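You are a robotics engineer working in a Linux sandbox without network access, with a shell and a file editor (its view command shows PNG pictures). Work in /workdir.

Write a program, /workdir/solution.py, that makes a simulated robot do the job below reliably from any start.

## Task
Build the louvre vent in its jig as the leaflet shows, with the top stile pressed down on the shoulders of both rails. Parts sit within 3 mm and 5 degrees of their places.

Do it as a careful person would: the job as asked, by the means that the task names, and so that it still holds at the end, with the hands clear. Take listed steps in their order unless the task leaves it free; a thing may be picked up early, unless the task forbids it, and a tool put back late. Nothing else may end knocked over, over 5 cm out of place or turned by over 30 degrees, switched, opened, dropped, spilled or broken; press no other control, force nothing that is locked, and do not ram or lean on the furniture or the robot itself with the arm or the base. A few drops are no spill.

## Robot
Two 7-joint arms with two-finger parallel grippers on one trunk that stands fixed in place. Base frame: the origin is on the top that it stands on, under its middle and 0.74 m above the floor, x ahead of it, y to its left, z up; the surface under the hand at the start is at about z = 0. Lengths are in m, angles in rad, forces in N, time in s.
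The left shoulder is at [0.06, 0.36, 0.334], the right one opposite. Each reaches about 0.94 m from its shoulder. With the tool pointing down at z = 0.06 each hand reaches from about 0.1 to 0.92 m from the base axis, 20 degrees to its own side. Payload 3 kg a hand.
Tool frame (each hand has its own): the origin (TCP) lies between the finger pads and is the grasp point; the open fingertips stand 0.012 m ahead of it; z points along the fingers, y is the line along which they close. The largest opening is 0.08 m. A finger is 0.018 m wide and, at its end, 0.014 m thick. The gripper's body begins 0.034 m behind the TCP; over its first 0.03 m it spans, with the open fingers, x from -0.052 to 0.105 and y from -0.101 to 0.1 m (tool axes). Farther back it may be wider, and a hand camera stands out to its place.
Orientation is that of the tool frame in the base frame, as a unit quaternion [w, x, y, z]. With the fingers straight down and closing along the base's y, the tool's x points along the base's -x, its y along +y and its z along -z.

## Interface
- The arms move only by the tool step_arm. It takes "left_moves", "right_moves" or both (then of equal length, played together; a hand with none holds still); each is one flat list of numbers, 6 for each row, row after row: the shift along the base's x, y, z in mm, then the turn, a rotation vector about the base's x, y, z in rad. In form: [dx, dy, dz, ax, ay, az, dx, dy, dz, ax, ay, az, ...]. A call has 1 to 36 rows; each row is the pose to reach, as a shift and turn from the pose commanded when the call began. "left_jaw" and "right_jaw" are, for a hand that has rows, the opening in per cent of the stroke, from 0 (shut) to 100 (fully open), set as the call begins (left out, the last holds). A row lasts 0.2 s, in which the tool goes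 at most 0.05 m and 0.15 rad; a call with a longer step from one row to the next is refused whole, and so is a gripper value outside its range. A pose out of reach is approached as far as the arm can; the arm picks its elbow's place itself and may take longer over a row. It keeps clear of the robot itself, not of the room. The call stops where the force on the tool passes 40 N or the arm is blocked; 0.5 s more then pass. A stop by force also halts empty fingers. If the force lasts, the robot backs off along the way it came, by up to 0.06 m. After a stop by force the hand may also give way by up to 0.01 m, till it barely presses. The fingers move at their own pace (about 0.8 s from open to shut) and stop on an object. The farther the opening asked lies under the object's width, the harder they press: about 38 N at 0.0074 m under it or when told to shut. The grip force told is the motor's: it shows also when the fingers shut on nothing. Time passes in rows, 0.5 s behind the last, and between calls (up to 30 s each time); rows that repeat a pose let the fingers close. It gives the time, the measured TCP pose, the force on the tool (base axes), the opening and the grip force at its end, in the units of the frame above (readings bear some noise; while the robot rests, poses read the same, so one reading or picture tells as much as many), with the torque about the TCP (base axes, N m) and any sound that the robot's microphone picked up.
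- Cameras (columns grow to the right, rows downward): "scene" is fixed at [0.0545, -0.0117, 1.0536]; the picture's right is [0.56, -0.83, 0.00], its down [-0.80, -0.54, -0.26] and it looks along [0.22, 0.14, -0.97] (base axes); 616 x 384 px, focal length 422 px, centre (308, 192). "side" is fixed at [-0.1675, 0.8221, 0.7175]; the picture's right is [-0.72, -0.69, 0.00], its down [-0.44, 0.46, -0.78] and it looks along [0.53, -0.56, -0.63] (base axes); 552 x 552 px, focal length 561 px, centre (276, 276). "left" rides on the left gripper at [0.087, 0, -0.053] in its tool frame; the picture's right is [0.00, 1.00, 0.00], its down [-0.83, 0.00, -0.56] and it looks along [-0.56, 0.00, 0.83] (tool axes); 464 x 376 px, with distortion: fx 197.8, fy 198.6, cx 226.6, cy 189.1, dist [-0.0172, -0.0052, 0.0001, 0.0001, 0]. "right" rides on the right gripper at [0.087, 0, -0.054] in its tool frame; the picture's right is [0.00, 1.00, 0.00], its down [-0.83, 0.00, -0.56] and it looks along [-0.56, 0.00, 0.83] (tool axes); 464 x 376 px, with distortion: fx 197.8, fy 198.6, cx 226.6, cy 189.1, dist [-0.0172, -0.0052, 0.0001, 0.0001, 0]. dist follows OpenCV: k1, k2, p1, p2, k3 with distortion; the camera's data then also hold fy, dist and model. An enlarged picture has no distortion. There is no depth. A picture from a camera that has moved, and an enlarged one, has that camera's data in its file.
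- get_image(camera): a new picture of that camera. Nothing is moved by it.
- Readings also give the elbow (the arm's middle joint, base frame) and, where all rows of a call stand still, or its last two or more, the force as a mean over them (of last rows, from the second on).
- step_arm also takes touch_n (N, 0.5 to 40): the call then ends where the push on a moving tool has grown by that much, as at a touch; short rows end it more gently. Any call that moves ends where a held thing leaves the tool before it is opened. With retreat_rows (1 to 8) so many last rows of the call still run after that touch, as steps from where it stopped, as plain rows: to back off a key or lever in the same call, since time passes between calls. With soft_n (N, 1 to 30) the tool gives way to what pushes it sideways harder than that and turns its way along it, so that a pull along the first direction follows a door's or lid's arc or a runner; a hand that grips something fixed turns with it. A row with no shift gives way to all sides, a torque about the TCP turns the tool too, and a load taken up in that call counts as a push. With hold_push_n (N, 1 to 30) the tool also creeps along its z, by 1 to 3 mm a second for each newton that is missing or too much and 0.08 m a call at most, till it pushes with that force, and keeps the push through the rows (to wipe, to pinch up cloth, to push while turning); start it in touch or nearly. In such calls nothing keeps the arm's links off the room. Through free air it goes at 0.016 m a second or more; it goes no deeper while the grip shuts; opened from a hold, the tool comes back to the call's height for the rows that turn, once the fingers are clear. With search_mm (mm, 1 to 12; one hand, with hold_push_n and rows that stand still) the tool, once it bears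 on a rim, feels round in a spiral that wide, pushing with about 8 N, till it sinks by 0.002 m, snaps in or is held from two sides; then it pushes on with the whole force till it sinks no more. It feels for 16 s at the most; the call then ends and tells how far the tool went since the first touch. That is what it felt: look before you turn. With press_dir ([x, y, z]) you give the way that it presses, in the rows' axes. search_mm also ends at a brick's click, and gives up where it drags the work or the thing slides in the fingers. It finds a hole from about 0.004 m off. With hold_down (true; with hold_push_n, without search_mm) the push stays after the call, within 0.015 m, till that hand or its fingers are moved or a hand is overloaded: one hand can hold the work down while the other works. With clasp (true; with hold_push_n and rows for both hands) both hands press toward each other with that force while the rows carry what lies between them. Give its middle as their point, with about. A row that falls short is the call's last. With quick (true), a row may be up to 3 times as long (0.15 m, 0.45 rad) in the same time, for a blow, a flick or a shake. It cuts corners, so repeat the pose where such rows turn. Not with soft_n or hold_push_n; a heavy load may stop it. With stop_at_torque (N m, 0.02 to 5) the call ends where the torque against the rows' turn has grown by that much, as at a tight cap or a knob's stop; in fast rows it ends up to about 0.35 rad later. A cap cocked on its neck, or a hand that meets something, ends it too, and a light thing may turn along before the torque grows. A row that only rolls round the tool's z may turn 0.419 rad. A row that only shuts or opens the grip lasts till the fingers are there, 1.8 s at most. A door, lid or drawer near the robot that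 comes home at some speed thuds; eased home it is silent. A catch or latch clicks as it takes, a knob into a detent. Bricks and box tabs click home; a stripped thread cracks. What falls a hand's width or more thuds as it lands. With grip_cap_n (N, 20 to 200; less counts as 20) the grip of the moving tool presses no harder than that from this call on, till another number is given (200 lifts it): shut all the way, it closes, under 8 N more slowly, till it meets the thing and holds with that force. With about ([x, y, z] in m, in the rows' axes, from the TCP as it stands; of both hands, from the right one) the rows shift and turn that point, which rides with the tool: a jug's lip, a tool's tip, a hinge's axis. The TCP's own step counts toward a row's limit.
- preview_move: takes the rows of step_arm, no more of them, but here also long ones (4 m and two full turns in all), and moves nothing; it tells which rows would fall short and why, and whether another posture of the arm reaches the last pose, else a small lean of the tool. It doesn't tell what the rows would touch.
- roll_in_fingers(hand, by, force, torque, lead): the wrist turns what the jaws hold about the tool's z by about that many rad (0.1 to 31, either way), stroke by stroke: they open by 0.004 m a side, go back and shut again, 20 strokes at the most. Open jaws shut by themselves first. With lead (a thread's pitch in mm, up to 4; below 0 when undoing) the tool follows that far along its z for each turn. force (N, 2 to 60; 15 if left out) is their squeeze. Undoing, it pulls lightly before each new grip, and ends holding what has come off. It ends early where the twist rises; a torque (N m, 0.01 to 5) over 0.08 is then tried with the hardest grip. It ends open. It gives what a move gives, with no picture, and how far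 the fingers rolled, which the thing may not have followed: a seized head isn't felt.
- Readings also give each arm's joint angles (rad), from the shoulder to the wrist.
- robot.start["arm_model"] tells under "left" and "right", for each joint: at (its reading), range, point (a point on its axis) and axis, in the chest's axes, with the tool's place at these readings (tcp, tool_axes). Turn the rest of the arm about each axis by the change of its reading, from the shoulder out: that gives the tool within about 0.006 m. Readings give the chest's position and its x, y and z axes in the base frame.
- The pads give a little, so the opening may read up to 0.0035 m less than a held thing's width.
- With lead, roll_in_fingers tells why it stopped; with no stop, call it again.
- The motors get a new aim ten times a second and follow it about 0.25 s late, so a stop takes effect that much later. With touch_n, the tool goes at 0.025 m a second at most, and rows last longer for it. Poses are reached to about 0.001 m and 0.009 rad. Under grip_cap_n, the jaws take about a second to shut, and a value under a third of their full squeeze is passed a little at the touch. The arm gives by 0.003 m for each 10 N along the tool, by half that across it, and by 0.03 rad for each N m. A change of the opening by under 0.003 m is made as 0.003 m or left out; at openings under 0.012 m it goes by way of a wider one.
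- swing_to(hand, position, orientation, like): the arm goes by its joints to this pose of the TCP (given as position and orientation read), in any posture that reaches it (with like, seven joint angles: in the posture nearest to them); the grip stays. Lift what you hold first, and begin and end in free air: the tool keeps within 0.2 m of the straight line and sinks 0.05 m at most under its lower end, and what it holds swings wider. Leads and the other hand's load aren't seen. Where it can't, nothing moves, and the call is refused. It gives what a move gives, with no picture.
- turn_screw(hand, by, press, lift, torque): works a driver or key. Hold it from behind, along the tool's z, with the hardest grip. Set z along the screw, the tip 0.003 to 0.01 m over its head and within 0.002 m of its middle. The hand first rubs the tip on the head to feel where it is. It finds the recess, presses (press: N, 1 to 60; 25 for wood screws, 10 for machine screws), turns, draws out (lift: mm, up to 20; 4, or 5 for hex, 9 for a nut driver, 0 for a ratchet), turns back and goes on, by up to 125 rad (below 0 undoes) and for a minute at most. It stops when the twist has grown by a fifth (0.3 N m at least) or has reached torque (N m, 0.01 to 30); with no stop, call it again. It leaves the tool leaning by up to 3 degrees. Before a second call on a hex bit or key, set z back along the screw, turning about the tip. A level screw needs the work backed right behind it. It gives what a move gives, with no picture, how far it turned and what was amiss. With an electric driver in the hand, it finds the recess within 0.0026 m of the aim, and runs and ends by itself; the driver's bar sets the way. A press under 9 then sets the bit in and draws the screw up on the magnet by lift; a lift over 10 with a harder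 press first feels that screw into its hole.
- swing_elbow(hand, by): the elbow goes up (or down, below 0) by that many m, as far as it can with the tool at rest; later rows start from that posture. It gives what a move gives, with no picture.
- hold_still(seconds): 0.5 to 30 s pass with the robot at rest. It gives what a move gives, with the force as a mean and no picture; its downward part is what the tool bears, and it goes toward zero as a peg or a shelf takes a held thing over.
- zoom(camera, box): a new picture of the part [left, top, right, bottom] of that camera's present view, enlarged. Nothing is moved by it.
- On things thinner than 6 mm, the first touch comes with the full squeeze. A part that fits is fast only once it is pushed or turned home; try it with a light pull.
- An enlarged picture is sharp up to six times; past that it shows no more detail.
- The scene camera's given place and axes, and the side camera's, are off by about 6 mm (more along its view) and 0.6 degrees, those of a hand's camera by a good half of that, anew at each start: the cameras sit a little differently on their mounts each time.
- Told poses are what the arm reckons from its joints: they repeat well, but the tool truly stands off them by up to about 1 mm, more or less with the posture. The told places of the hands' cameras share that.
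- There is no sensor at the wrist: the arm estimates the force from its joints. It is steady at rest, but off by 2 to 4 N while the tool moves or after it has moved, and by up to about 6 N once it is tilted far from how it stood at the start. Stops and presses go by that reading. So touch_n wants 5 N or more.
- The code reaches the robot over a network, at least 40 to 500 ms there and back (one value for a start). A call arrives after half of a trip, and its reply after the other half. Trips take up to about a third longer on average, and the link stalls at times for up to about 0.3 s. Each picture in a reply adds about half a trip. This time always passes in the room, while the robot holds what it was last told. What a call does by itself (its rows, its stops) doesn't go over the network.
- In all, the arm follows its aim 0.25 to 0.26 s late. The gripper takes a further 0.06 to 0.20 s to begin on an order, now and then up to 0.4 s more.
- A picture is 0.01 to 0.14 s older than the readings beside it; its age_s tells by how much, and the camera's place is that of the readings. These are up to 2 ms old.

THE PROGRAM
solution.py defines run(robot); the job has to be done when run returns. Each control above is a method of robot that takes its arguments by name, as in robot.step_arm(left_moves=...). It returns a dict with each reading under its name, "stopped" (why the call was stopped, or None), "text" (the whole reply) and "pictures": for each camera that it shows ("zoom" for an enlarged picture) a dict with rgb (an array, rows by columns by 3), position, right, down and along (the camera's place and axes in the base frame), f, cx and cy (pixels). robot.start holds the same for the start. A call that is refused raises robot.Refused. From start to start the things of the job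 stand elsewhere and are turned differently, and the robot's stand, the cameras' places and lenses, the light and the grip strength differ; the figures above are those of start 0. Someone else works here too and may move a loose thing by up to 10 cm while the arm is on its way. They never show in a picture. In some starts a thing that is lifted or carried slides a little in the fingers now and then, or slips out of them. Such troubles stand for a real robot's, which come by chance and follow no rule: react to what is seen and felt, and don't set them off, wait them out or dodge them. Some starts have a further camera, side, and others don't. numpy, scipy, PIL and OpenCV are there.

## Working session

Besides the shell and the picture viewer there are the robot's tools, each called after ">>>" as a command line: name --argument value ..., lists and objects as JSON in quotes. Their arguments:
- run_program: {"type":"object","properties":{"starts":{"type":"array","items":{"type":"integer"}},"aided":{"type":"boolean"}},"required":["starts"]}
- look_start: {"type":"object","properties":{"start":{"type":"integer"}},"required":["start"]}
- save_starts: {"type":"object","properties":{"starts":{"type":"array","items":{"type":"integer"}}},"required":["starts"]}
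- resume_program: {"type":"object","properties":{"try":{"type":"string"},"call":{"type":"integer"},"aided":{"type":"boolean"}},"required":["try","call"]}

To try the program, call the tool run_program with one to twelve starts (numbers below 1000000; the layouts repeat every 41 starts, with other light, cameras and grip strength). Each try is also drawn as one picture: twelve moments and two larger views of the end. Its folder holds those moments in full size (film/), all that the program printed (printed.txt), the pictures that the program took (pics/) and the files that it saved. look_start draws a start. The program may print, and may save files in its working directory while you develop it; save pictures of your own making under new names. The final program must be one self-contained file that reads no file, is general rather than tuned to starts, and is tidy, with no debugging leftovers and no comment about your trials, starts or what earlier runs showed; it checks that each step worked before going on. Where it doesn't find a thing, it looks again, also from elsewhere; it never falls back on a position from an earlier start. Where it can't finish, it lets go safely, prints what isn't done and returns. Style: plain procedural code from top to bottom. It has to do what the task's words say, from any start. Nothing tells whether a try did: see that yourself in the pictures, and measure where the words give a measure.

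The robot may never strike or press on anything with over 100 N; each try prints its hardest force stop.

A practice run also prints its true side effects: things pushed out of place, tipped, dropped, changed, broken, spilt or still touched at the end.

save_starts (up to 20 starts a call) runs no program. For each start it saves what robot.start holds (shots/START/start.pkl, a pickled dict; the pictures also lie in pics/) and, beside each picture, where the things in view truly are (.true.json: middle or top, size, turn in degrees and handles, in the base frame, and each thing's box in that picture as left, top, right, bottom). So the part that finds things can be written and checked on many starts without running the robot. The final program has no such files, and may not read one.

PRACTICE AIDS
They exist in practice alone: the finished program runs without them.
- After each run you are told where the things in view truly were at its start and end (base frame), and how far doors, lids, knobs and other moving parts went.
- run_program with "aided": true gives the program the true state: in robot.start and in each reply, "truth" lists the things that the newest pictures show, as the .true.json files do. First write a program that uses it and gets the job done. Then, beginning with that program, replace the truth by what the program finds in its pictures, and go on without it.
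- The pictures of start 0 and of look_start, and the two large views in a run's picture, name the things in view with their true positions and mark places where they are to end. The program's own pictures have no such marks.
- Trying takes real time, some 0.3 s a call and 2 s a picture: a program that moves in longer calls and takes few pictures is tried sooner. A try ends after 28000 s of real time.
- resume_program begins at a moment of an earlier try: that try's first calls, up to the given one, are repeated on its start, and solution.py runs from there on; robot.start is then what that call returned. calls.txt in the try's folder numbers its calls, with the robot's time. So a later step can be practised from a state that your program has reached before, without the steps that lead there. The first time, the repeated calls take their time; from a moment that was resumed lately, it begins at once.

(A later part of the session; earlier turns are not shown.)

```bash
cd /workdir && cat src/e_fit.py src/f_find.py
```

```text
# ---------------------------------------------------------------- measuring things in pictures

TINTS = dict(wood=(0.28, -0.45), slat=(0.31, -0.39), green=(-0.11, -0.27))


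def project(view, points):
    """The pixels at which a view shows the points, and their distance along it."""
    local = (points - view.pose[:3, 3]) @ view.pose[:3, :3]
    return view.centre + view.f * local[..., :2] / np.maximum(local[..., 2:], 0.01), local[..., 2]


def rays(view, pixels):
    return np.c_[(pixels - view.centre) / view.f, np.ones(len(pixels))] @ view.pose[:3, :3].T


def in_frame(view, pixels, border=0):
    return np.all((pixels >= border) & (pixels <= np.array(view.rgb.shape[1::-1]) - 1 - border), axis=-1)


def sample(image, pixels):
    pixels = np.clip(pixels, -9, 9999).astype(np.float32)
    return cv2.remap(image, pixels[..., 0], pixels[..., 1], cv2.INTER_LINEAR)


def likeness(rgb, colour):
    """How well white-balanced pixels (1 is the table's brightness) match a colour, from 0 to 1."""
    if colour == "paper":
        return np.clip((rgb[..., 1] - 0.6) / 0.3, 0, 1)
    rgb, tint = rgb + 0.02, np.array(TINTS[colour], np.float32)
    red, blue = np.log(rgb[..., 0] / rgb[..., 1]), np.log(rgb[..., 2] / rgb[..., 1])
    depth = (red * tint[0] + blue * tint[1]) / (tint @ tint)
    stray = (red * tint[1] - blue * tint[0]) / length(tint)
    score = np.clip((depth - 0.3) / 0.3, 0, 1) * np.clip((0.22 - np.abs(stray)) / 0.1, 0, 1)
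    return score * np.clip((1.05 - rgb[..., 1]) / 0.3, 0, 1) if colour == "slat" else score


def visible_samples(model, T, view, covers):
    """Points on the model's edges that the view shows, their edges' numbers, and how these edges' faces are turned to it."""
    edges, eye = model.edges, view.pose[:3, 3]
    local_eye = apply(inv(T), eye)
    counts = np.round(length(edges[:, 1] - edges[:, 0]) / max(6 * length(local_eye) / view.f, MM)).astype(int)
    index = np.repeat(np.arange(len(edges)), counts)
    share = np.concatenate([np.arange(1, n + 1) / (n + 1) for n in counts])
    points = edges[index, 0] + share[:, None] * (edges[index, 1] - edges[index, 0])
    toward = unit(local_eye - points)
    facing = dot(edges[index, 2:], toward[:, None])
    keep = np.where(model.hollow[index], (facing[:, 0] > 0.12) & (toward[:, 2] * np.sign(points[:, 2]) > 0.3), facing.max(1) > 0.12)
    pixels, depth = project(view, apply(T, points))
    keep &= in_frame(view, pixels, 5) & (depth > 0.02)
    for k in range(1 + model.owner.max()):
        keep[keep] &= ~(hidden(points[keep], local_eye, model.boxes[k, None]) & (model.owner[index[keep]] != k))
    keep[keep] &= ~hidden(apply(T, points[keep]), eye, np.concatenate([covers, view.covers]))
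    return points[keep], index[keep], facing[keep]


def edge_candidates(model, T, view, covers, spread):
    """Searches across each visible edge of the model for the edges in the picture that it may be."""
    points, index, facing = visible_samples(model, T, view, covers)
    if len(points) < 4:
        return None
    edges, rows = model.edges[index], np.arange(len(points))
    pixels, depth = project(view, apply(T, points))
    tangent = unit(project(view, apply(T, points + 0.01 * (edges[:, 1] - edges[:, 0])))[0] - pixels)
    front, back = edges[rows, 2 + facing.argmax(1)], edges[rows, 3 - facing.argmax(1)]
    inward = project(view, apply(T, points + MM * unit(front * dot(front, back)[:, None] - back)))[0] - pixels
    normal = tangent[:, ::-1] * [1, -1]
    normal *= np.where(dot(inward, normal) > 0, -1, 1)[:, None]
    outline = (facing.min(1) < 0) & ~model.hollow[index]

    gradient = np.c_[normal, -dot(normal, pixels - view.centre) / view.f] * (view.f / depth)[:, None] @ view.pose[:3, :3].T
    jacobian = np.c_[gradient, np.cross(points @ T[:3, :3].T, gradient)]
    reach = int(np.clip(3 * length(jacobian @ spread).max() + 3, 4, 90))

    steps = np.arange(-reach - 4, reach + 5)
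    line = pixels[:, None] + steps[None, :, None] * normal[:, None]
    profile = np.mean([sample(view.rgb, line + k * tangent[:, None]) for k in (-2, -1, 0, 1, 2)], 0)
    contrast = length(profile[:, 2:] - profile[:, :-2]) / (profile[:, 1:-1].mean(2) + 0.15)
    before, middle, after = contrast[:, 2:-4], contrast[:, 3:-3], contrast[:, 4:-2]
    match = likeness(profile, model.colour)
    inside, outside = np.maximum(match[:, 2:-6], match[:, 1:-7]), match[:, 7:-1]
    weight = middle ** 2 / (middle ** 2 + 0.08 ** 2) * inside * np.where(outline[:, None], 1 - 0.55 * outside, 0.6)
    weight *= (middle > before) & (middle >= after) & in_frame(view, line[:, 4:-4], 3)
    offset = steps[4:-4] + 0.5 * (before - after) / np.minimum(before - 2 * middle + after, -1e-6)
    best = np.argsort(-weight, axis=1)[:, :6]
    return outline, jacobian, np.take_along_axis(offset, best, 1), np.take_along_axis(weight, best, 1)


def nearest_edges(offsets, weights, expected, width):
    """For each guess and sample: the offset of the likeliest edge, and its weight."""
    weights = weights * np.exp(-0.5 * ((offsets - expected[..., None]) / width) ** 2)
    return offsets[np.arange(len(offsets)), weights.argmax(-1)], weights.max(-1)


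def doubt(shift_mm, turn_deg, axes=np.eye(3), lever=(0, 0, 0)):
    """Likely errors of a pose along 'axes', as columns. It turns about the point that lies 'lever' from its origin."""
    spread = np.zeros((6, 6))
    spread[:3, :3], spread[3:, 3:] = axes * np.multiply(shift_mm, MM), axes * np.multiply(turn_deg, DEG)
    spread[:3, 3:] = np.cross(lever, spread[3:, 3:].T).T
    return spread


def fit(model, T, views, spread, covers):
    """Lays the model's edges on those in the views. Gives the pose, the share of its outline that was found, and a merit."""
    random = np.random.default_rng(0)
    state, rest = np.zeros(6), 1.0
    for guesses in (48, 12, 1):
        found = [edge_candidates(model, moved(T, spread @ state), view, covers, spread * rest) for view in views]
        if not any(found):
            return Record(pose=T, outline=0.0, merit=-np.inf, count=0)
        outline, effect, offsets, weights = map(np.concatenate, zip(*filter(None, found)))
        jacobian = effect @ spread
        trials = random.normal(size=(guesses, 6)) * rest * 1.2
        trials[0] = 0
        for width in np.r_[np.geomspace(np.clip(np.median(length(jacobian)) * rest * 0.6, 1.5, 14), 1, 10), 1, 1]:
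            offset, weight = nearest_edges(offsets, weights, trials @ jacobian.T, width)
            weighted = (weight * 0.3 / width ** 2)[..., None] * jacobian
            trials = np.linalg.solve(weighted.swapaxes(1, 2) @ jacobian + np.eye(6), (np.einsum("gnj,gn->gj", weighted, offset) - state)[..., None])[..., 0]
        weight = nearest_edges(offsets, weights, trials @ jacobian.T, 1.2)[1]
        best = np.argmax(weight.sum(1) - 1.5 * dot(trials + state, trials + state))
        state, weight, rest = state + trials[best], weight[best], rest * 0.2
    return Record(pose=moved(T, spread @ state), outline=np.sum(weight[outline] > 0.15) / (outline.sum() + 3), merit=np.sum(weight - 0.12),
                  count=outline.sum(), information=(0.3 * weight[:, None] * effect).T @ effect)


# ---------------------------------------------------------------- finding things

def masked(view, boxes):
    """The pixels in which the view shows any of the boxes."""
    height, width = view.rgb.shape[:2]
    pixels = np.stack(np.meshgrid(np.arange(1, width, 3), np.arange(1, height, 3)), -1)
    mask = hidden(view.pose[:3, 3] + 2 * rays(view, pixels.reshape(-1, 2)), view.pose[:3, 3], boxes)
    return cv2.resize(mask.reshape(pixels.shape[:2]).astype(np.float32), (width, height)) > 0.2


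def evidence(view, model, known):
    """How each pixel speaks for a further thing of this kind, from -1 to 1. For the leaflet it is the contrast of the print."""
    if model is LEAFLET:
        grey = np.log(view.rgb[..., 2] + 0.1)
        result = np.tanh(8 * (cv2.GaussianBlur(grey, (0, 0), 1.5) - cv2.GaussianBlur(grey, (0, 0), 7)))
    else:
        match = {colour: likeness(view.rgb, colour) for colour in TINTS}
        result = match[model.colour] * (1 - 0.6 * cv2.GaussianBlur(match[model.colour], (0, 0), view.f / 10)) + np.maximum.reduce(list(match.values())) - 1
        known = [thing for thing in known if (thing.model.colour == "green") == (model.colour == "green")]
    result[masked(view, np.concatenate([view.covers, boxes_of(known)]))] = 0
    return cv2.GaussianBlur(result.astype(np.float32), (0, 0), 1)


def reach_down(model, T):
    """How far the part reaches below its middle."""
    return -(T[..., 2, :3] @ model.edges[~model.hollow, 0].T).min(-1)


def lying(model, states):
    """Poses for rows of x, y, height of the lowest point, yaw, pitch and roll."""
    x, y, lift, yaw, pitch, roll = np.moveaxis(states, -1, 0)
    T = flat(x, y, lift, yaw) @ turn(Y, pitch) @ turn(X, roll) @ model.rest
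    return T if model is LEAFLET else raised(T, reach_down(model, T))


def search(model, views, known):
    """The poses at which a further thing of this kind best explains the views, best first."""
    random, count = np.random.default_rng(len(known)), 12000
    maps = [evidence(view, model, known) for view in views]
    edges = model.edges[~model.hollow, :2]
    lengths = length(edges[:, 1] - edges[:, 0])
    spots = np.stack([np.interp(np.linspace(0, lengths.sum(), 40), np.c_[lengths.cumsum() - lengths, lengths.cumsum() - 1e-9].ravel(), edges[..., k].ravel())
                      for k in range(3)], -1) * 0.92
    free = np.array([1, 1, 1, 1, 1, 1] if len(model.grips) else [1, 1, 0, 1, 0, 0])
    states = random.uniform((0.1, -0.5, -0.25, -np.pi, -np.pi / 2, -np.pi / 2), (0.8, 0.6, 0.15, np.pi, np.pi / 2, np.pi / 2), (count, 6)) * free
    states[:, 2] = np.maximum(states[:, 2], 0) ** 2 / 0.15
    states[::2, 2:] = states[::2, 2:] * [0, 1, 0, 0] + np.outer(random.integers(2, size=count // 2), [0, 0, 0, np.pi / 2]) * free[2:]
    if model is LEAFLET:
        states[:, 3] /= 5
        spots = random.uniform(-0.9, 0.9, (250, 3)) * model.half
    else:
        eyes, ways = [], []
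        for view, image in zip(views, maps):
            ways.append(rays(view, np.argwhere(image > 0.3)[:, ::-1]))
            eyes.append(np.tile(view.pose[:3, 3], (len(ways[-1]), 1)))
        eyes, ways = np.concatenate(eyes), np.concatenate(ways)
        on_table = np.flatnonzero((ways[:, 2] < 0) & np.all(np.abs((eyes - ways * (eyes / ways)[:, 2:])[:, :2] - [0.35, 0.08]) < [0.5, 0.68], 1))
        if not len(on_table):
            return []
        chosen = random.choice(on_table, count)
        states[:, :2] = (eyes[chosen] + ways[chosen] * ((lying(model, states)[:, 2, 3] - eyes[chosen, 2]) / ways[chosen, 2])[:, None])[:, :2]

    def rate(states):
        points = apply(lying(model, states), spots)
        values = np.array([sample(image, project(view, points)[0]) for view, image in zip(views, maps)])
        score = (values.sum(0) ** 2 - (values ** 2).sum(0)).mean(1) if model is LEAFLET else values.mean((0, 2))
        return score - 0.02 * np.tanh(states[:, 2] / 0.01 + np.abs(states[:, 4]) / 0.1) - 0.3 * states[:, 2]

    def best_apart(states, scores, most):
        poses, kept = lying(model, states), []
        marks = np.c_[poses[:, :3, 3], 0.03 * np.cos(2 * states[:, 3]), 0.03 * np.sin(2 * states[:, 3])]
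        while len(kept) < most and np.isfinite(scores).any():
            kept.append(scores.argmax())
            scores = np.where(length(marks - marks[kept[-1]]) < 0.03, -np.inf, scores)
        return states[kept]

    states = best_apart(states, rate(states), 40)
    for size in np.geomspace(1, 0.1, 16):
        steps = random.normal(size=(len(states), 24, 6)) * [0.015, 0.015, 0.015, 0.15, 0.2, 0.4] * free * size
        tried = states[:, None] + steps * (random.random(steps.shape) < np.linspace(0, 0.9, 24)[:, None])
        tried[..., 2] = np.maximum(tried[..., 2], 0)
        states = tried[np.arange(len(tried)), rate(tried.reshape(-1, 6)).reshape(len(tried), -1).argmax(1)]
    return lying(model, best_apart(states, rate(states), 4))


def measure(model, T, views, covers, rough=1.0):
    """Fits a thing that stands or lies somewhere near T, trying each way that it may be rolled."""
    level = doubt(np.array([3, 3, 1.5]) * rough, np.array([0.2, 0.2, 2]) * rough)
    if len(model.grips):
        T = T @ inv(model.rest)
        square = pose(T[:3, 3] * [1, 1, 0], axes_along(Z, np.cross(Z, T[:3, 0]) + 1e-9))
        tilted = pose(T[:3, 3], axes_along(np.cross(T[:3, 0], square[:3, 1]), square[:3, 1]))
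        rolls = turn(X, np.arange(8 // len(model.symmetries)) * np.pi / 2) @ model.rest
        starts = raised(square @ rolls, reach_down(model, rolls)) if abs(T[2, 0]) < 0.2 and T[2, 3] < 0.04 else []
    else:
        starts = T @ shift(y=np.arange(-3, 4) * 0.02 if model is LEAFLET else np.zeros(1))
    results = [fit(model, start, views, level, covers) for start in starts]
    for result in results:
        result.merit *= 1.15
    if len(model.grips) and all(result.outline < 0.8 for result in results):
        free = doubt(3 * rough, np.array([10, 2, 2]) * rough, T[:3, :3])
        results += [fit(model, start, views, free, covers) for start in np.concatenate([T @ rolls, tilted @ rolls])]
    return max(results, key=lambda result: result.merit)
```

```bash
cd /workdir && cat src/g_act.py src/h_know.py
```

```text
# ---------------------------------------------------------------- moving and looking

def forget(job, thing):
    """Marks a thing as one to be looked for, first round the place where it was."""
    job.things.remove(thing)
    job.last_seen = thing.pose[:3, 3] * [1, 1, 0]


def note(job, reply):
    """Takes in the readings, and raises where a held part has gone."""
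    job.stopped = reply.get("stopped")
    for arm in job.arms:
        w, x, y, z = reply[arm.name + "_orientation"]
        arm.told = pose(reply[arm.name + "_position"], Rotation.from_quat([x, y, z, w]).as_matrix())
        arm.joints, arm.force = np.array(reply[arm.name + "_joint angles"]), np.array(reply[arm.name + "_force"])
        arm.opening = reply[arm.name + "_finger_gap"]
        if arm.load:
            arm.load.pose = arm.told @ inv(arm.grip)
    for arm in job.arms:
        if arm.load and (arm.opening < arm.width / 2 or "left the tool" in (job.stopped or "") and arm.name + " hand" in job.stopped):
            part, arm.load, arm.aim = arm.load, None, arm.told
            if arm.other.load is not part:
                forget(job, part)
            raise Setback(f"the {part.model.name} slipped out of the {arm.name} hand")


def go(job, arm, goal, step=0.015, rest=0, opening=None, **options):
    """Moves the tool straight to the goal, or through a list of poses. Tells whether it got there without a stop."""
    start, rows = arm.aim, [arm.aim]
    for end in np.reshape(goal, (-1, 4, 4)):
        way = difference(rows[-1], end)
        count = int(np.ceil(max(length(way[:3]) / step, length(way[3:]) / (6 * min(step, 0.02)), 0.5)))
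        rows += list(moved(rows[-1], np.outer(np.arange(1, count + 1) / count, way)))
    rows = rows[1:] + rows[-1:] * rest
    rows = np.array(rows)[np.unique(np.linspace(0, len(rows) - 1, 36).round().astype(int))]
    options[arm.name + "_moves"] = (difference(start, rows) * [1000, 1000, 1000, 1, 1, 1]).ravel().tolist()
    if opening is not None:
        options[arm.name + "_jaw"] = float(np.clip(opening / 0.08 * 100, 0, 100))
    note(job, job.robot.step_arm(**options))
    way, got = difference(start, rows[-1]), difference(start, arm.told)
    arm.aim = moved(start, way * dot(got[:3], way[:3]) / max(dot(way[:3], way[:3]), 1e-9)) if job.stopped else rows[-1]
    if length(difference(arm.aim, arm.told)[:3]) > 0.002:
        arm.aim = arm.told
    return not job.stopped and length(difference(rows[-1], arm.told)[:3]) < 0.005


def set_jaws(job, arm, opening):
    go(job, arm, arm.aim, rest=2, opening=opening)


def swing(job, arm, joints):
    """One straight joint move, in halves where the tool would stray too far from a straight line."""
    tools = tool_at(arm, np.linspace(arm.joints, joints, 21))
    places = tools[:, :3, 3]
    if length(places - np.linspace(places[0], places[-1], 21)).max() > 0.15 or places[:, 2].min() < places[[0, -1], 2].min() - 0.035:
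        swing(job, arm, (arm.joints + joints) / 2)
        swing(job, arm, joints)
        return
    x, y, z, w = Rotation.from_matrix(tools[-1, :3, :3]).as_quat().tolist()
    note(job, job.robot.swing_to(hand=arm.name, position=places[-1].tolist(), orientation=[w, x, y, z], like=joints.tolist()))
    arm.aim = arm.told if job.stopped else tools[-1]
    if job.stopped or length(arm.told[:3, 3] - places[-1]) > 0.005:
        raise Setback(f"the {arm.name} arm was stopped on its way: {job.stopped}")


def travel(job, arm, joints):
    if np.abs(arm.joints - joints).max() > 0.01:
        for waypoint in plan_route(job, arm, joints):
            swing(job, arm, waypoint)


def park(job, arm):
    if np.abs(arm.joints - PARK).max() > 0.15:
        travel(job, arm, PARK)


def look(job, arm, points=None):
    """A view from the hand's camera: all of it, or enlarged round the points."""
    lens = arm.lens
    size, corner = np.array(lens["rgb"].shape[1::-1], float), np.zeros(2)
    extent = size
    if points is not None:
        pixels = np.clip(project(Record(pose=arm.told @ MOUNT, f=lens["f"], centre=np.array([lens["cx"], lens["cy"]])), points)[0], 0, size)
        extent = size * np.clip(1.15 * (np.ptp(pixels, axis=0) / size).max() + 0.04, 0.2, 1)
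        corner = np.clip((pixels.min(0) + pixels.max(0) - extent) / 2, 0, size - extent)
    picture = job.robot.zoom(camera=arm.name, box=np.r_[np.ceil(corner), np.floor(corner + extent)].tolist())["pictures"]["zoom"]
    told = pose(picture["position"], Rotation.from_matrix(np.array([picture["right"], picture["down"], picture["along"]]).T).as_matrix())
    covers = [gripper_boxes(arm.told, arm.opening)[:5], link_boxes(arm, arm.joints)[:4], arm.base, CAMERA_POST,
              gripper_boxes(arm.other.told, arm.other.opening), link_boxes(arm.other, arm.other.joints), arm.other.base]
    view = Record(arm=arm, told=told, pose=told @ arm.correction, f=picture["f"], centre=np.array([picture["cx"], picture["cy"]]) - 0.5,
                  rgb=cv2.GaussianBlur(picture["rgb"].astype(np.float32), (0, 0), 0.6), covers=np.concatenate(covers))
    if arm.white is None:
        arm.white = table_colour(view)
    view.rgb /= arm.white
    return view


def table_colour(view):
    """The colour of the bare, grey table in a view of it."""
    spots = np.stack(np.meshgrid(np.linspace(0.12, 0.55, 60), np.linspace(-0.4, 0.5, 120), 0), -1).reshape(-1, 3)
    pixels = project(view, spots)[0]
    colours = sample(view.rgb, pixels[None, in_frame(view, pixels) & ~hidden(spots, view.pose[:3, 3], view.covers)])[0] + 1
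    warmth = colours[:, 0] / colours[:, 2]
    return np.median(colours[warmth < np.quantile(warmth, 0.6)], axis=0)


def looking_down(x, y, z, yaw, tilt):
    """The tool pose whose camera stands at x, y, z and looks 'tilt' off straight down, toward 'yaw'."""
    return flat(x, y, z, yaw - np.pi / 2) @ turn(X, np.pi + tilt) @ turn(Z, np.pi) @ inv(MOUNT)


# ---------------------------------------------------------------- knowing where everything is

SURVEY = ((0.36, 0.14, 0.5, 22), (0.24, 0.06, 0.52, 0), (0.32, 0.45, 0.52, 8))
UNSEEN_THINGS = Record(model=Record(boxes=block((0.2, 1), (-0.6, 0.9), (0, 0.28))[None]), pose=np.eye(4))


def all_of(job, model):
    return [thing for thing in job.things if thing.model is model]


def corners(thing):
    return apply(thing.pose, thing.model.edges[~thing.model.hollow, 0])


def others(job, *things):
    return boxes_of([thing for thing in job.things if thing not in things])


def occupant(job, model, seat, proud=0.002):
    """The part that sits in this seat, or stands in it up to 'proud' too high."""
    for part in all_of(job, model):
        errors = difference(seat @ model.symmetries, part.pose)
        if (length(errors[0, :2]) < 0.005 and -0.004 < errors[0, 2] < proud and length(errors[:, 3:]).min() < 5 * DEG
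                and not any(arm.load is part for arm in job.arms)):
            return part
    return None


def steps_of(job):
    """The steps of the leaflet in their order: the kind of part, its seats, and how deep it goes into them."""
    pocket = raised(job.jig.pose, 0.024)
    bottom = occupant(job, STILE, pocket)
    base = bottom.pose if bottom else pocket
    slots = sorted(raised(base @ SLOTS, 0.055), key=lambda slot: -slot[1, 3])
    return ([Record(name="the bottom stile", model=STILE, seats=pocket[None], depth=0.012)]
            + [Record(name=f"slat {k + 1}", model=SLAT, seats=slot[None], depth=0.024) for k, slot in enumerate(slots)]
            + [Record(name="the rails", model=RAIL, seats=raised(base @ MORTISES, 0.055), depth=0.024),
               Record(name="the top stile", model=STILE, seats=raised(base, 0.134)[None], depth=0.024)])


def fit_standing(job, part, views):
    """Fits a slat or rail that stands in a hole, where it may lean and stand proud."""
    T = part.pose
    return fit(part.model, T, views, doubt((1, 1, 2), (1.5, 1.5, 1), T[:3, :3], -0.067 * np.sign(T[2, 2]) * T[:3, 2]), others(job, part))


def add_thing(job, model, T):
    job.things.append(Record(model=model, pose=T, grip_costs=model.grip_costs.copy(), studied=False))
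    return job.things[-1]


def find_in_rack(job, views):
    """Takes in the slats that stand in the rack, whose square outline doesn't tell which way its slots run."""
    rack, best = all_of(job, RACK)[0], []
    for T in rack.pose @ turn(Z, np.array([0, np.pi / 2])):
        seats = [seat for seat in raised(T @ RACK_SLOTS, 0.052) if not occupant(job, SLAT, seat, 0.02)]
        trial = [add_thing(job, SLAT, seat) for seat in seats]
        results = [result for result in (fit_standing(job, slat, views) for slat in trial) if result.outline > 0.45]
        job.things = [thing for thing in job.things if thing not in trial]
        if sum(result.merit for result in results) > sum(result.merit for result in best):
            rack.pose, best = T, results
    for result in sorted(best, key=lambda result: -result.merit)[:KIT[SLAT] - len(all_of(job, SLAT))]:
        add_thing(job, SLAT, result.pose).studied = True


def find(job, model, views):
    """Takes in one further thing of this kind, where the views show one."""
    covers = others(job)
    results = [measure(model, T, views, covers, 1.5) for T in search(model, views, job.things)]
    if len(model.grips):
        seats = [seat for step in steps_of(job) if step.model is model for seat in step.seats if not occupant(job, model, seat, 0.02)]
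        results += [fit(model, seat, views, doubt(1.5, 1), covers) for seat in seats]
    results = [result for result in results if result.outline > 0.5 and result.merit > 20
               and clearance(carried(result.pose, model.boxes[:1]), boxes_of(all_of(job, model))) > -0.005]
    if results:
        add_thing(job, model, max(results, key=lambda result: result.merit).pose)
    return bool(results)


def missing(job):
    return [model for model, count in KIT.items() if len(all_of(job, model)) < count]


def find_missing(job, views):
    for model in missing(job):
        if model is SLAT and all_of(job, RACK):
            find_in_rack(job, views)
    for model in sorted(missing(job), key=lambda model: model is SLAT):
        while model in missing(job) and find(job, model, views):
            job.jig = all_of(job, JIG)[0]
        if model is RACK and all_of(job, RACK):
            find_in_rack(job, views)
        if not job.jig:
            return


def survey(job, scatter):
    """Wide views of the whole table from above, with both hands."""
    views = []
    job.things.append(UNSEEN_THINGS)
    try:
        for arm in job.arms:
            park(job, arm.other)
            for x, y, z, tilt in SURVEY + scatter * job.random.uniform(-1, 1, (len(SURVEY), 4)) * [0.12, 0.12, 0.03, 12]:
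                tool = looking_down(x, 0.05 + y * np.sign(arm.points[0, 1]), z, 0, tilt * DEG)
                costs, joints = add_postures(arm, np.array([[tool, tool]]), np.zeros(1), obstacles_for(job, arm))
                if np.isfinite(costs[0]):
                    travel(job, arm, joints[0, 0])
                    views.append(look(job, arm))
    finally:
        job.things.remove(UNSEEN_THINGS)
    return views


def tour(job, arms, points, covers, distance, count):
    """Takes the better placed of these arms to stations round the points, and gives it at each of them."""
    plans = {arm: plan_looks(job, arm, points, covers, distance, count) for arm in arms}
    arm = min(arms, key=lambda arm: sum(cost - 20 for cost, _ in plans[arm]) + 0.3 * np.abs(arm.other.joints - PARK).max())
    park(job, arm.other)
    for _, joints in plans[arm]:
        travel(job, arm, joints)
        yield arm


def take_stock(job):
    """Looks for whatever is missing: round the place where it was, then over the whole table, each time from elsewhere."""
    for attempt in range(4):
        if missing(job) and job.last_seen is not None:
            area = job.last_seen + np.c_[CORNERS * 0.06, np.full(4, 0.02)]
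            find_missing(job, [look(job, arm) for arm in tour(job, job.arms, area, others(job), 0.36, 3)])
        if missing(job):
            views = survey(job, attempt > 0 or job.calibrated)
            find_missing(job, views)
            if job.jig and not job.calibrated:
                calibrate(job, views)
    job.last_seen = None


def calibrate(job, wide_views):
    """Finds how the hand cameras truly sit, from near views of the jig, and measures everything anew."""
    jig, sightings = job.jig, []
    for arm in job.arms:
        for _ in tour(job, [arm], corners(jig), others(job, jig), 0.24, 4):
            view = look(job, arm, corners(jig))
            seen = fit(JIG, jig.pose, [view], doubt(5, 1), others(job, jig))
            if seen.outline > 0.5:
                noise = doubt(0.5, 0.1, lever=(view.pose - jig.pose)[:3, 3])
                sightings.append((view, seen.pose, np.linalg.inv(np.linalg.cholesky(np.linalg.inv(seen.information + 100 * np.eye(6)) + noise @ noise.T))))
    if min(sum(view.arm is arm for view, _, _ in sightings) for arm in job.arms) < 2:
        raise Setback("the jig was not seen well enough")

    def unpacked(values):
        place = moved(raised(pose(jig.pose[:3, 3] * [1, 1, 0]), 0) @ turn(Z, np.arctan2(jig.pose[1, 0], jig.pose[0, 0])), np.r_[values[:2], 0, 0, 0, values[2]])
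        return place, dict(zip(job.arms, moved(np.eye(4), values[3:].reshape(2, 6))))

    def errors(values):
        place, corrections = unpacked(values)
        return np.concatenate([weights @ difference(seen, view.pose @ inv(view.told @ corrections[view.arm]) @ place) for view, seen, weights in sightings]
                              + [values[3:] / np.tile([0.004] * 3 + [0.006] * 3, 2)])

    jig.pose, corrections = unpacked(least_squares(errors, np.zeros(15), x_scale=MM, loss="soft_l1", f_scale=2).x)
    for arm in job.arms:
        arm.correction = corrections[arm]
    for view in wide_views:
        view.pose = view.told @ view.arm.correction
    job.things, job.calibrated = [jig], True
    find_missing(job, wide_views)


def study(job, part):
    """Measures a loose part from near by."""
    covers = others(job, part)
    views = [look(job, arm, apply(part.pose, 1.2 * part.model.edges[:, 0])) for arm in tour(job, job.arms, corners(part), covers, 0.27, 2)]
    result = measure(part.model, part.pose, views, covers)
    if result.outline < 0.6:
        forget(job, part)
        raise Setback(f"the {part.model.name} is not where it was")
    part.pose, part.studied = result.pose, True


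def work_views(job, points):
    """Views of these points from both hands, each shifted so that it shows the work just where that is known to be."""
    work = occupant(job, STILE, raised(job.jig.pose, 0.024)) or job.jig
    views = [look(job, arm, points) for arm in job.arms]
    for view in views:
        seen = fit(work.model, work.pose, [view], doubt(1, 0.02), others(job, work))
        if seen.outline > 0.4:
            view.pose = work.pose @ inv(seen.pose) @ view.pose
    return views


def measure_load(job, arm, views):
    """Finds how the part sits in the fingers. The pads hold it square, but it may have slid and turned between them."""
    part, grip = arm.load, arm.grip
    closing, lengthwise = np.round(grip[:3, 1]), np.eye(3)[part.model.half.argmax()]
    T = arm.told @ inv(pose(grip[:3, 3] * (1 - np.abs(closing)), axes_along(grip[:3, 2] * (1 - np.abs(closing)), closing)))
    for wide in (1, 4):
        spread = doubt((2 * wide, 1, 2 * wide), (0.1, 2 * wide, 0.6), T[:3, :3] @ axes_along(np.cross(lengthwise, closing), closing), (arm.told - T)[:3, 3])
        result = fit(part.model, T, views, spread, others(job, part))
        if result.outline > 0.7:
            break
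    if result.outline < 0.5:
        raise Setback(f"the {part.model.name} in the {arm.name} hand was not seen well enough")
    part.pose, arm.grip = result.pose, inv(result.pose) @ arm.told
```

```bash
cd /workdir && cat src/i_job.py dev/wrap.py dev/lg.sh
```

```text
# ---------------------------------------------------------------- handling parts

def feel(job, arm, goal, force=8.0, step=0.005):
    """Moves slowly toward the goal till something is touched. Gives how far short of it the tool ends."""
    go(job, arm, goal, step=step, touch_n=force)
    return length((goal - arm.told)[:3, 3])


def let_go(job, arm, spare, back):
    arm.load = None
    set_jaws(job, arm, arm.width + spare)
    feel(job, arm, arm.aim @ shift(z=-back), 12)


def close_on(job, arm, part, number):
    """Takes hold of the part, which lies before the open fingers, with its grip of this number."""
    grip, width = part.model.grips[number], part.model.widths[number]
    goal, start = part.pose @ grip, arm.aim
    feel(job, arm, goal @ shift(z=0.015 - BACK_OFF))
    if feel(job, arm, goal) < 0.004:
        opening = arm.opening
        go(job, arm, arm.aim, rest=4, opening=0)
        if -0.005 < arm.opening - width < 0.003:
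            arm.load, arm.grip, arm.width = part, grip @ inv(goal) @ arm.told, width
            return
        set_jaws(job, arm, opening)
    feel(job, arm, start, 15)
    part.grip_costs[number] += 2
    part.studied = False
    raise Setback(f"the {arm.name} hand did not get hold of the {part.model.name}")


def look_again(job, arm, part):
    """Checks from the hand's place that a loose part still lies where it was."""
    view = look(job, arm, apply(part.pose, 1.3 * part.model.edges[:, 0]))
    standing = abs(part.pose[2, part.model.half.argmax()]) > 0.95
    result = fit_standing(job, part, [view]) if standing else fit(part.model, part.pose, [view], doubt((4, 4, 1), (0.5, 0.5, 2)), others(job, part))
    if result.count > 20 and result.outline < 0.55:
        forget(job, part)
        raise Setback(f"the {part.model.name} is not where it was")
    change, part.pose = difference(part.pose, result.pose), result.pose
    if length(change[:3]) > 0.005 or length(change[3:]) > 5 * DEG:
        part.studied = False
        raise Setback(f"the {part.model.name} has shifted")


def pick(job, part, plan):
    arm = plan.arm
    park(job, arm.other)
    set_jaws(job, arm, plan.picks.openings[plan.given])
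    travel(job, arm, plan.picks.joints[plan.given])
    look_again(job, arm, part)
    close_on(job, arm, part, plan.given)
    part.studied = False
    if feel(job, arm, raised(arm.aim, LIFT), 25) > 0.02:
        let_go(job, arm, 0.01, 0.05)
        part.grip_costs[plan.given] += 2
        raise Setback(f"the {part.model.name} is caught")


def hand_over(job, part, plan):
    giver, taker = plan.arm, plan.arm.other
    park(job, taker)
    travel(job, giver, plan.meeting.giver)
    opening = part.model.widths[plan.taken] + 0.024
    set_jaws(job, taker, opening)
    travel(job, taker, plan.meeting.taker)
    measure_load(job, giver, [look(job, arm, corners(part)) for arm in job.arms])
    hand = gripper_boxes(part.pose @ part.model.grips[plan.taken] @ shift(z=np.linspace(-BACK_OFF, 0, 5)), opening)
    if clearance(hand, gripper_boxes(giver.told, giver.opening + 0.012)).min() < 0.004:
        raise Setback(f"the {part.model.name} has slid in the {giver.name} hand")
    close_on(job, taker, part, plan.taken)
    let_go(job, giver, 0.012, BACK_OFF)
    park(job, giver)


def drag(job, part, plan):
    """Draws a lying part along the table with shut fingertips."""
    arm = plan.arm
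    park(job, arm.other)
    set_jaws(job, arm, 0)
    travel(job, arm, plan.joints)
    look_again(job, arm, part)
    spot = part.pose @ plan.spot
    feel(job, arm, spot @ shift(z=-0.03))
    feel(job, arm, spot @ shift(z=0.006), 6, 0.003)
    part.studied = False
    if length((arm.told - spot)[:3, 3]) < 0.0055:
        go(job, arm, plan.slide @ arm.aim, step=0.006, hold_push_n=7)
        part.pose = plan.slide @ part.pose
    feel(job, arm, arm.told @ shift(z=-BACK_OFF), 20)
    forget(job, part)


def fetch(job, step):
    """Picks up a part for this step, or else draws one to where it can be picked up."""
    seated = [occupant(job, other.model, seat) for other in steps_of(job) for seat in other.seats]
    parts = sorted((part for part in all_of(job, step.model) if part not in seated), key=lambda part: length((part.pose - job.jig.pose)[:2, 3]))
    for part in parts:
        if not part.studied:
            study(job, part)
        plan = plan_transfer(job, part, step)
        if plan:
            return pick(job, part, plan)
    for part in parts:
        plan = plan_drag(job, part, step)
        if plan:
            return drag(job, part, plan)
    raise Setback(f"no {step.model.name} can be picked up")


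def height_over(part, seat):
    return part.pose[2, 3] - seat[2, 3]


def put(job, part, step, plan):
    """Lowers the held part into its seat, pushes it home and lets go."""
    arm, model, seat, planned = plan.arm, part.model, plan.puts.seats[plan.given], plan.arm.grip
    hover = raised(seat, step.depth + HOVER)
    mouth = apply(pose(seat[:3, 3] - (reach_down(model, seat) - step.depth) * Z), np.c_[CORNERS * 0.035, np.zeros(4)])
    park(job, arm.other)
    travel(job, arm, plan.puts.joints[plan.given])
    for _ in range(2):
        for _ in range(3):
            measure_load(job, arm, work_views(job, np.r_[corners(part), mouth, mouth * [1, 1, 0]]))
            slid = difference(planned, arm.grip)
            if length(slid[:3]) > 0.006 or length(slid[3:]) > 5 * DEG:
                return
            error = difference(part.pose, hover)
            if length(error[:3]) < 0.002 and length(error[3:]) < 1 * DEG:
                break
            feel(job, arm, hover @ arm.grip)
        for twist in np.array([0, 1, -1, 2, -2]) * min(1.2 * DEG, MM / model.half[0]):
            goal = seat @ turn(Z, twist) @ arm.grip
            feel(job, arm, raised(goal, min(height_over(part, seat) + 0.002, step.depth + 0.003)), 15)
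            feel(job, arm, raised(goal, -0.009), 18, 0.002)
            if not step.depth - 0.008 < height_over(part, seat) < step.depth - 0.002:
                break
        if height_over(part, seat) < step.depth - 0.008:
            break
        feel(job, arm, hover @ arm.grip, 25)
    else:
        raise Setback(f"{step.name} did not go in")
    let_go(job, arm, 0.007, 0.05)
    check_seated(job, part, raised(seat, max(height_over(part, seat), 0)))


def check_seated(job, part, place):
    """Measures a part that has been let go or pressed in its seat."""
    part.pose = place
    if part.model is STILE and place[2, 3] < 0.05:
        views = [look(job, arm, corners(part)) for arm in job.arms]
        for view in views:
            view.pose = job.jig.pose @ inv(fit(JIG, job.jig.pose, [view], doubt(1, 0.02), others(job, job.jig)).pose) @ view.pose
    else:
        views = work_views(job, np.r_[corners(part), corners(part) * [1, 1, 0]])
    result = fit(STILE, place, views, doubt((1, 1, 2), 0.7), others(job, part)) if part.model is STILE else fit_standing(job, part, views)
    part.pose = result.pose
    if result.outline < 0.5:
        forget(job, part)
        raise Setback(f"the {part.model.name} is not in its seat")


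def press(job, part, seat):
    """Presses a part that stands in its seat home with shut fingertips: a stile at both its ends."""
    for x in (-0.112, 0.112) if part.model is STILE else (0,):
        spot = apply(part.pose, (x, 0, 0)) + reach_down(part.model, seat) * Z
        arm, joints = plan_press(job, part, spot)
        park(job, arm.other)
        set_jaws(job, arm, 0)
        travel(job, arm, joints)
        above = arm.aim
        feel(job, arm, raised(above, -0.03))
        feel(job, arm, raised(above, -0.05 - height_over(part, seat)), 15 if part.model is SLAT else 32, 0.002)
        feel(job, arm, above, 20)
    check_seated(job, part, raised(part.pose, -height_over(part, seat) / 2))


def set_down(job, arm):
    """Lays the held part on a free piece of the table: flat where the grip allows it, else as it hangs."""
    part, model, count = arm.load, arm.load.model, 60
    spots = flat(*job.random.uniform((0.2, -0.45, 0, -np.pi), (0.6, 0.5, 0, np.pi), (count, 4)).T)
    for axes in (turn(X, job.random.integers(4, size=count) * np.pi / 2) @ model.rest, pose(axes=part.pose[:3, :3])):
        seats = raised(spots @ axes, reach_down(model, spots @ axes))
        seats = seats[clearance(carried(seats, model.boxes), obstacles_for(job, arm, part)[1:]) >= FAR]
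        puts = plan_puts(job, arm, part, seats, 0, arm.grip[None], np.array([arm.width]), 65 * DEG)
        if np.isfinite(puts.costs[0]):
            park(job, arm.other)
            travel(job, arm, puts.joints[0])
            feel(job, arm, raised(puts.seats[0], -0.01) @ arm.grip, 6)
            let_go(job, arm, 0.012, 0.05)
            return forget(job, part)
    raise Setback(f"no place to set the {model.name} down")


# ---------------------------------------------------------------- the job

def open_steps(job):
    """The steps that are not done, each with its empty seats."""
    steps = steps_of(job)
    for step in steps:
        step.seats = np.array([seat for seat in step.seats if not occupant(job, step.model, seat)])
    return [step for step in steps if len(step.seats)]


def work_on(job, step):
    """Does the next thing that this step needs."""
    for arm in job.arms:
        if arm.load:
            plan = arm.load.model is step.model and plan_transfer(job, arm.load, step)
            if not plan:
                return set_down(job, arm)
            return hand_over(job, arm.load, plan) if plan.meeting else put(job, arm.load, step, plan)
    for seat in step.seats:
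        part = occupant(job, step.model, seat, step.depth - 0.005)
        if part:
            return press(job, part, seat)
    return fetch(job, step)


def run(robot):
    np.seterr(all="ignore")
    arms = [read_arm(robot.start, name) for name in ("left", "right")]
    arms[0].other, arms[1].other = arms[1], arms[0]
    job = Record(robot=robot, arms=arms, things=[], jig=None, calibrated=False, last_seen=None, random=np.random.default_rng(0))
    note(job, robot.start)
    for arm in arms:
        arm.aim = arm.told
        go(job, arm, raised(arm.aim, 0.4 - arm.aim[2, 3]), step=0.04)

    setbacks = 0
    for _ in range(100):
        try:
            if not any(arm.load for arm in arms):
                take_stock(job)
            if not job.calibrated or not open_steps(job) or setbacks > 6:
                break
            work_on(job, open_steps(job)[0])
        except (Setback, robot.Refused) as trouble:
            print(trouble)
            setbacks += 1

    for arm in arms:
        park(job, arm)
    print([step.name for step in open_steps(job)])


# ======== development wrapper
import time as _t, pickle as _p, functools as _f
np.set_printoptions(precision=1, suppress=True, linewidth=220)
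_S = Record(job=None, n=0, depth=0, clock=0.0, truth=[], calls=0)
_LOG = open('log.txt', 'w'); _print = print
def _log(*a): _print('%6.1f' % _S.clock, '  ' * _S.depth + ' '.join(str(x) for x in a), flush=True, file=_LOG)
def print(*a): _log('PRINT', *a); _print('%.0f' % _S.clock, *a)
def _mm(v): return np.round(np.asarray(v) * 1000, 1)
_note = note
def note(job, reply):
    _S.job, _S.clock = job, reply['clock']
    if reply.get('stopped') and 'as much as was asked' not in reply['stopped']: _log('STOP', reply['stopped'])
    _note(job, reply)
def _true(model, T):
    key = {'stile': 'stile', 'rail': 'vent rail', 'slat': 'louvre slat'}.get(model.name)
    c = [np.array(t['centre']) for t in _S.truth if key and key in t['name']]
    return '' if not c else 'true-err %s' % _mm(T[:3, 3] - min(c, key=lambda p: length(p - T[:3, 3])))
def _draw(view, model, T, covers):
    im = np.clip(view.rgb * 150, 0, 255).astype(np.uint8)[..., ::-1].copy()
    pts = visible_samples(model, T, view, covers)[0]
    for p in project(view, apply(T, pts))[0]: cv2.circle(im, tuple(np.round(p * 4).astype(int).tolist()), 3, (0, 255, 255), -1, cv2.LINE_AA, 2)
    return im
def _save(tag, views, model, T, covers):
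    _S.n += 1
    if views: cv2.imwrite('f%03d_%s.jpg' % (_S.n, tag), np.hstack([_draw(v, model, T, covers) for v in views[:3]]))
    return 'f%03d' % _S.n
_fit = fit
def fit(model, T, views, spread, covers):
    r = _fit(model, T, views, spread, covers)
    import sys
    fr = sys._getframe(1); names = []
    while fr and len(names) < 4: names.append(fr.f_code.co_name); fr = fr.f_back
    if not set(names) & {'measure', 'find', 'find_in_rack'}:
        who = [n for n in names if n not in ('fit_standing', '<listcomp>', '<genexpr>')][0]
        d = difference(T, r.pose)
        tag = _save(who + '_' + model.name, views, model, r.pose, covers) if who != 'work_views' or r.outline < 0.6 else ''
        if who != 'work_views' or r.outline < 0.6 or length(d[:3]) > 0.002: _log('fit', who, model.name, tag, 'out %.2f n %d merit %.0f' % (r.outline, r.count, r.merit), 'd', _mm(d[:3]), d[3:] / DEG, _true(model, r.pose) if who != 'work_views' else '')
    return r
_measure = measure
def measure(model, T, views, covers, rough=1.0):
    r = _measure(model, T, views, covers, rough)
    if rough == 1.0: _log('measure', model.name, _save('study', views, model, r.pose, covers), 'out %.2f merit %.0f' % (r.outline, r.merit), _mm(r.pose[:3, 3]), 'up', r.pose[2, :3], _true(model, r.pose))
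    return r
_feel = feel
def feel(job, arm, goal, force=8.0, step=0.005):
    r = _feel(job, arm, goal, force, step)
    if job.stopped or r > 0.002: _log('feel', arm.name, 'F', force, 'short', _mm(r), 'at', _mm(arm.told[:3, 3]), 'force', arm.force, 'load', _mm(arm.load.pose[:3, 3]) if arm.load else '')
    return r
def _traced(name, show):
    fn = globals()[name]
    def inner(*a, **k):
        _log(name, show(*a)); _S.depth += 1
        try: return fn(*a, **k)
        finally: _S.depth -= 1
    globals()[name] = inner
def _g(T): return '%s z%s y%s' % (_mm(T[:3, 3]), T[:3, 2], T[:3, 1])
_traced('survey', lambda job, s: s)
_traced('study', lambda job, part: part.model.name)
_traced('pick', lambda job, part, plan: '%s %s at %s grip %s cost %.1f' % (plan.arm.name, part.model.name, _mm(part.pose[:3, 3]), _g(part.model.grips[plan.given]), plan.cost))
_traced('hand_over', lambda job, part, plan: '%s %s grip %s cost %.1f' % (plan.arm.name, part.model.name, _g(part.model.grips[plan.taken]), plan.cost))
_traced('put', lambda job, part, step, plan: '%s %s cost %.1f' % (plan.arm.name, step.name, plan.cost))
_traced('drag', lambda job, part, plan: '%s %s %s cost %.1f' % (plan.arm.name, part.model.name, _mm(plan.slide[:3, 3]), plan.cost))
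_traced('press', lambda job, part, seat: '%s proud %s' % (part.model.name, _mm(part.pose[2, 3] - seat[2, 3])))
_traced('set_down', lambda job, arm: arm.name)
_calibrate = calibrate
def calibrate(job, views):
    _calibrate(job, views); _log('calibrated jig', _mm(job.jig.pose[:3, 3]), [_mm(difference(np.eye(4), a.correction)) for a in job.arms])
_find_missing = find_missing
def find_missing(job, views):
    before = list(job.things); t = _t.process_time()
    _p.dump(([dict(v.__dict__, arm=v.arm.name) for v in views], [(t_.model.name, t_.pose) for t_ in job.things]), open('views%04d.pkl' % _S.clock, 'wb')) if job.calibrated and len(job.things) > 1 else None
    _find_missing(job, views)
    _log('found (%.0f s)' % (_t.process_time() - t), '; '.join('%s %s' % (x.model.name, _mm(x.pose[:3, 3]).round()) for x in job.things if x not in before and job.calibrated), 'missing', [m.name for m in missing(job)])
_run = run
def run(robot):
    class R:
        start, Refused = robot.start, robot.Refused
        def __getattr__(self, n):
            def call(**k):
                _S.calls += 1
                r = getattr(robot, n)(**k)
                t = r.get('truth')
                if t: _S.truth = t['things'] if isinstance(t, dict) else t
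                return r
            return call
    t0 = _t.time(); _run(R())
    print('cpu %.0f s' % _t.process_time(), 'real %.0f s' % (_t.time() - t0), 'calls', _S.calls)
#!/bin/sh
# usage: lg.sh run from to
awk -v a=$2 -v b=$3 '$1>=a && $1<=b' /workdir/runs/$1/log.txt | sed 's/  */ /g; s/\[ /[/g; s/ \]/]/g; s/ fit / /; s/true-err/te/; s/merit /m/' | grep -v "work_views\|check_seated jig\|calibrate jig" | cut -c1-${4:-150}
```

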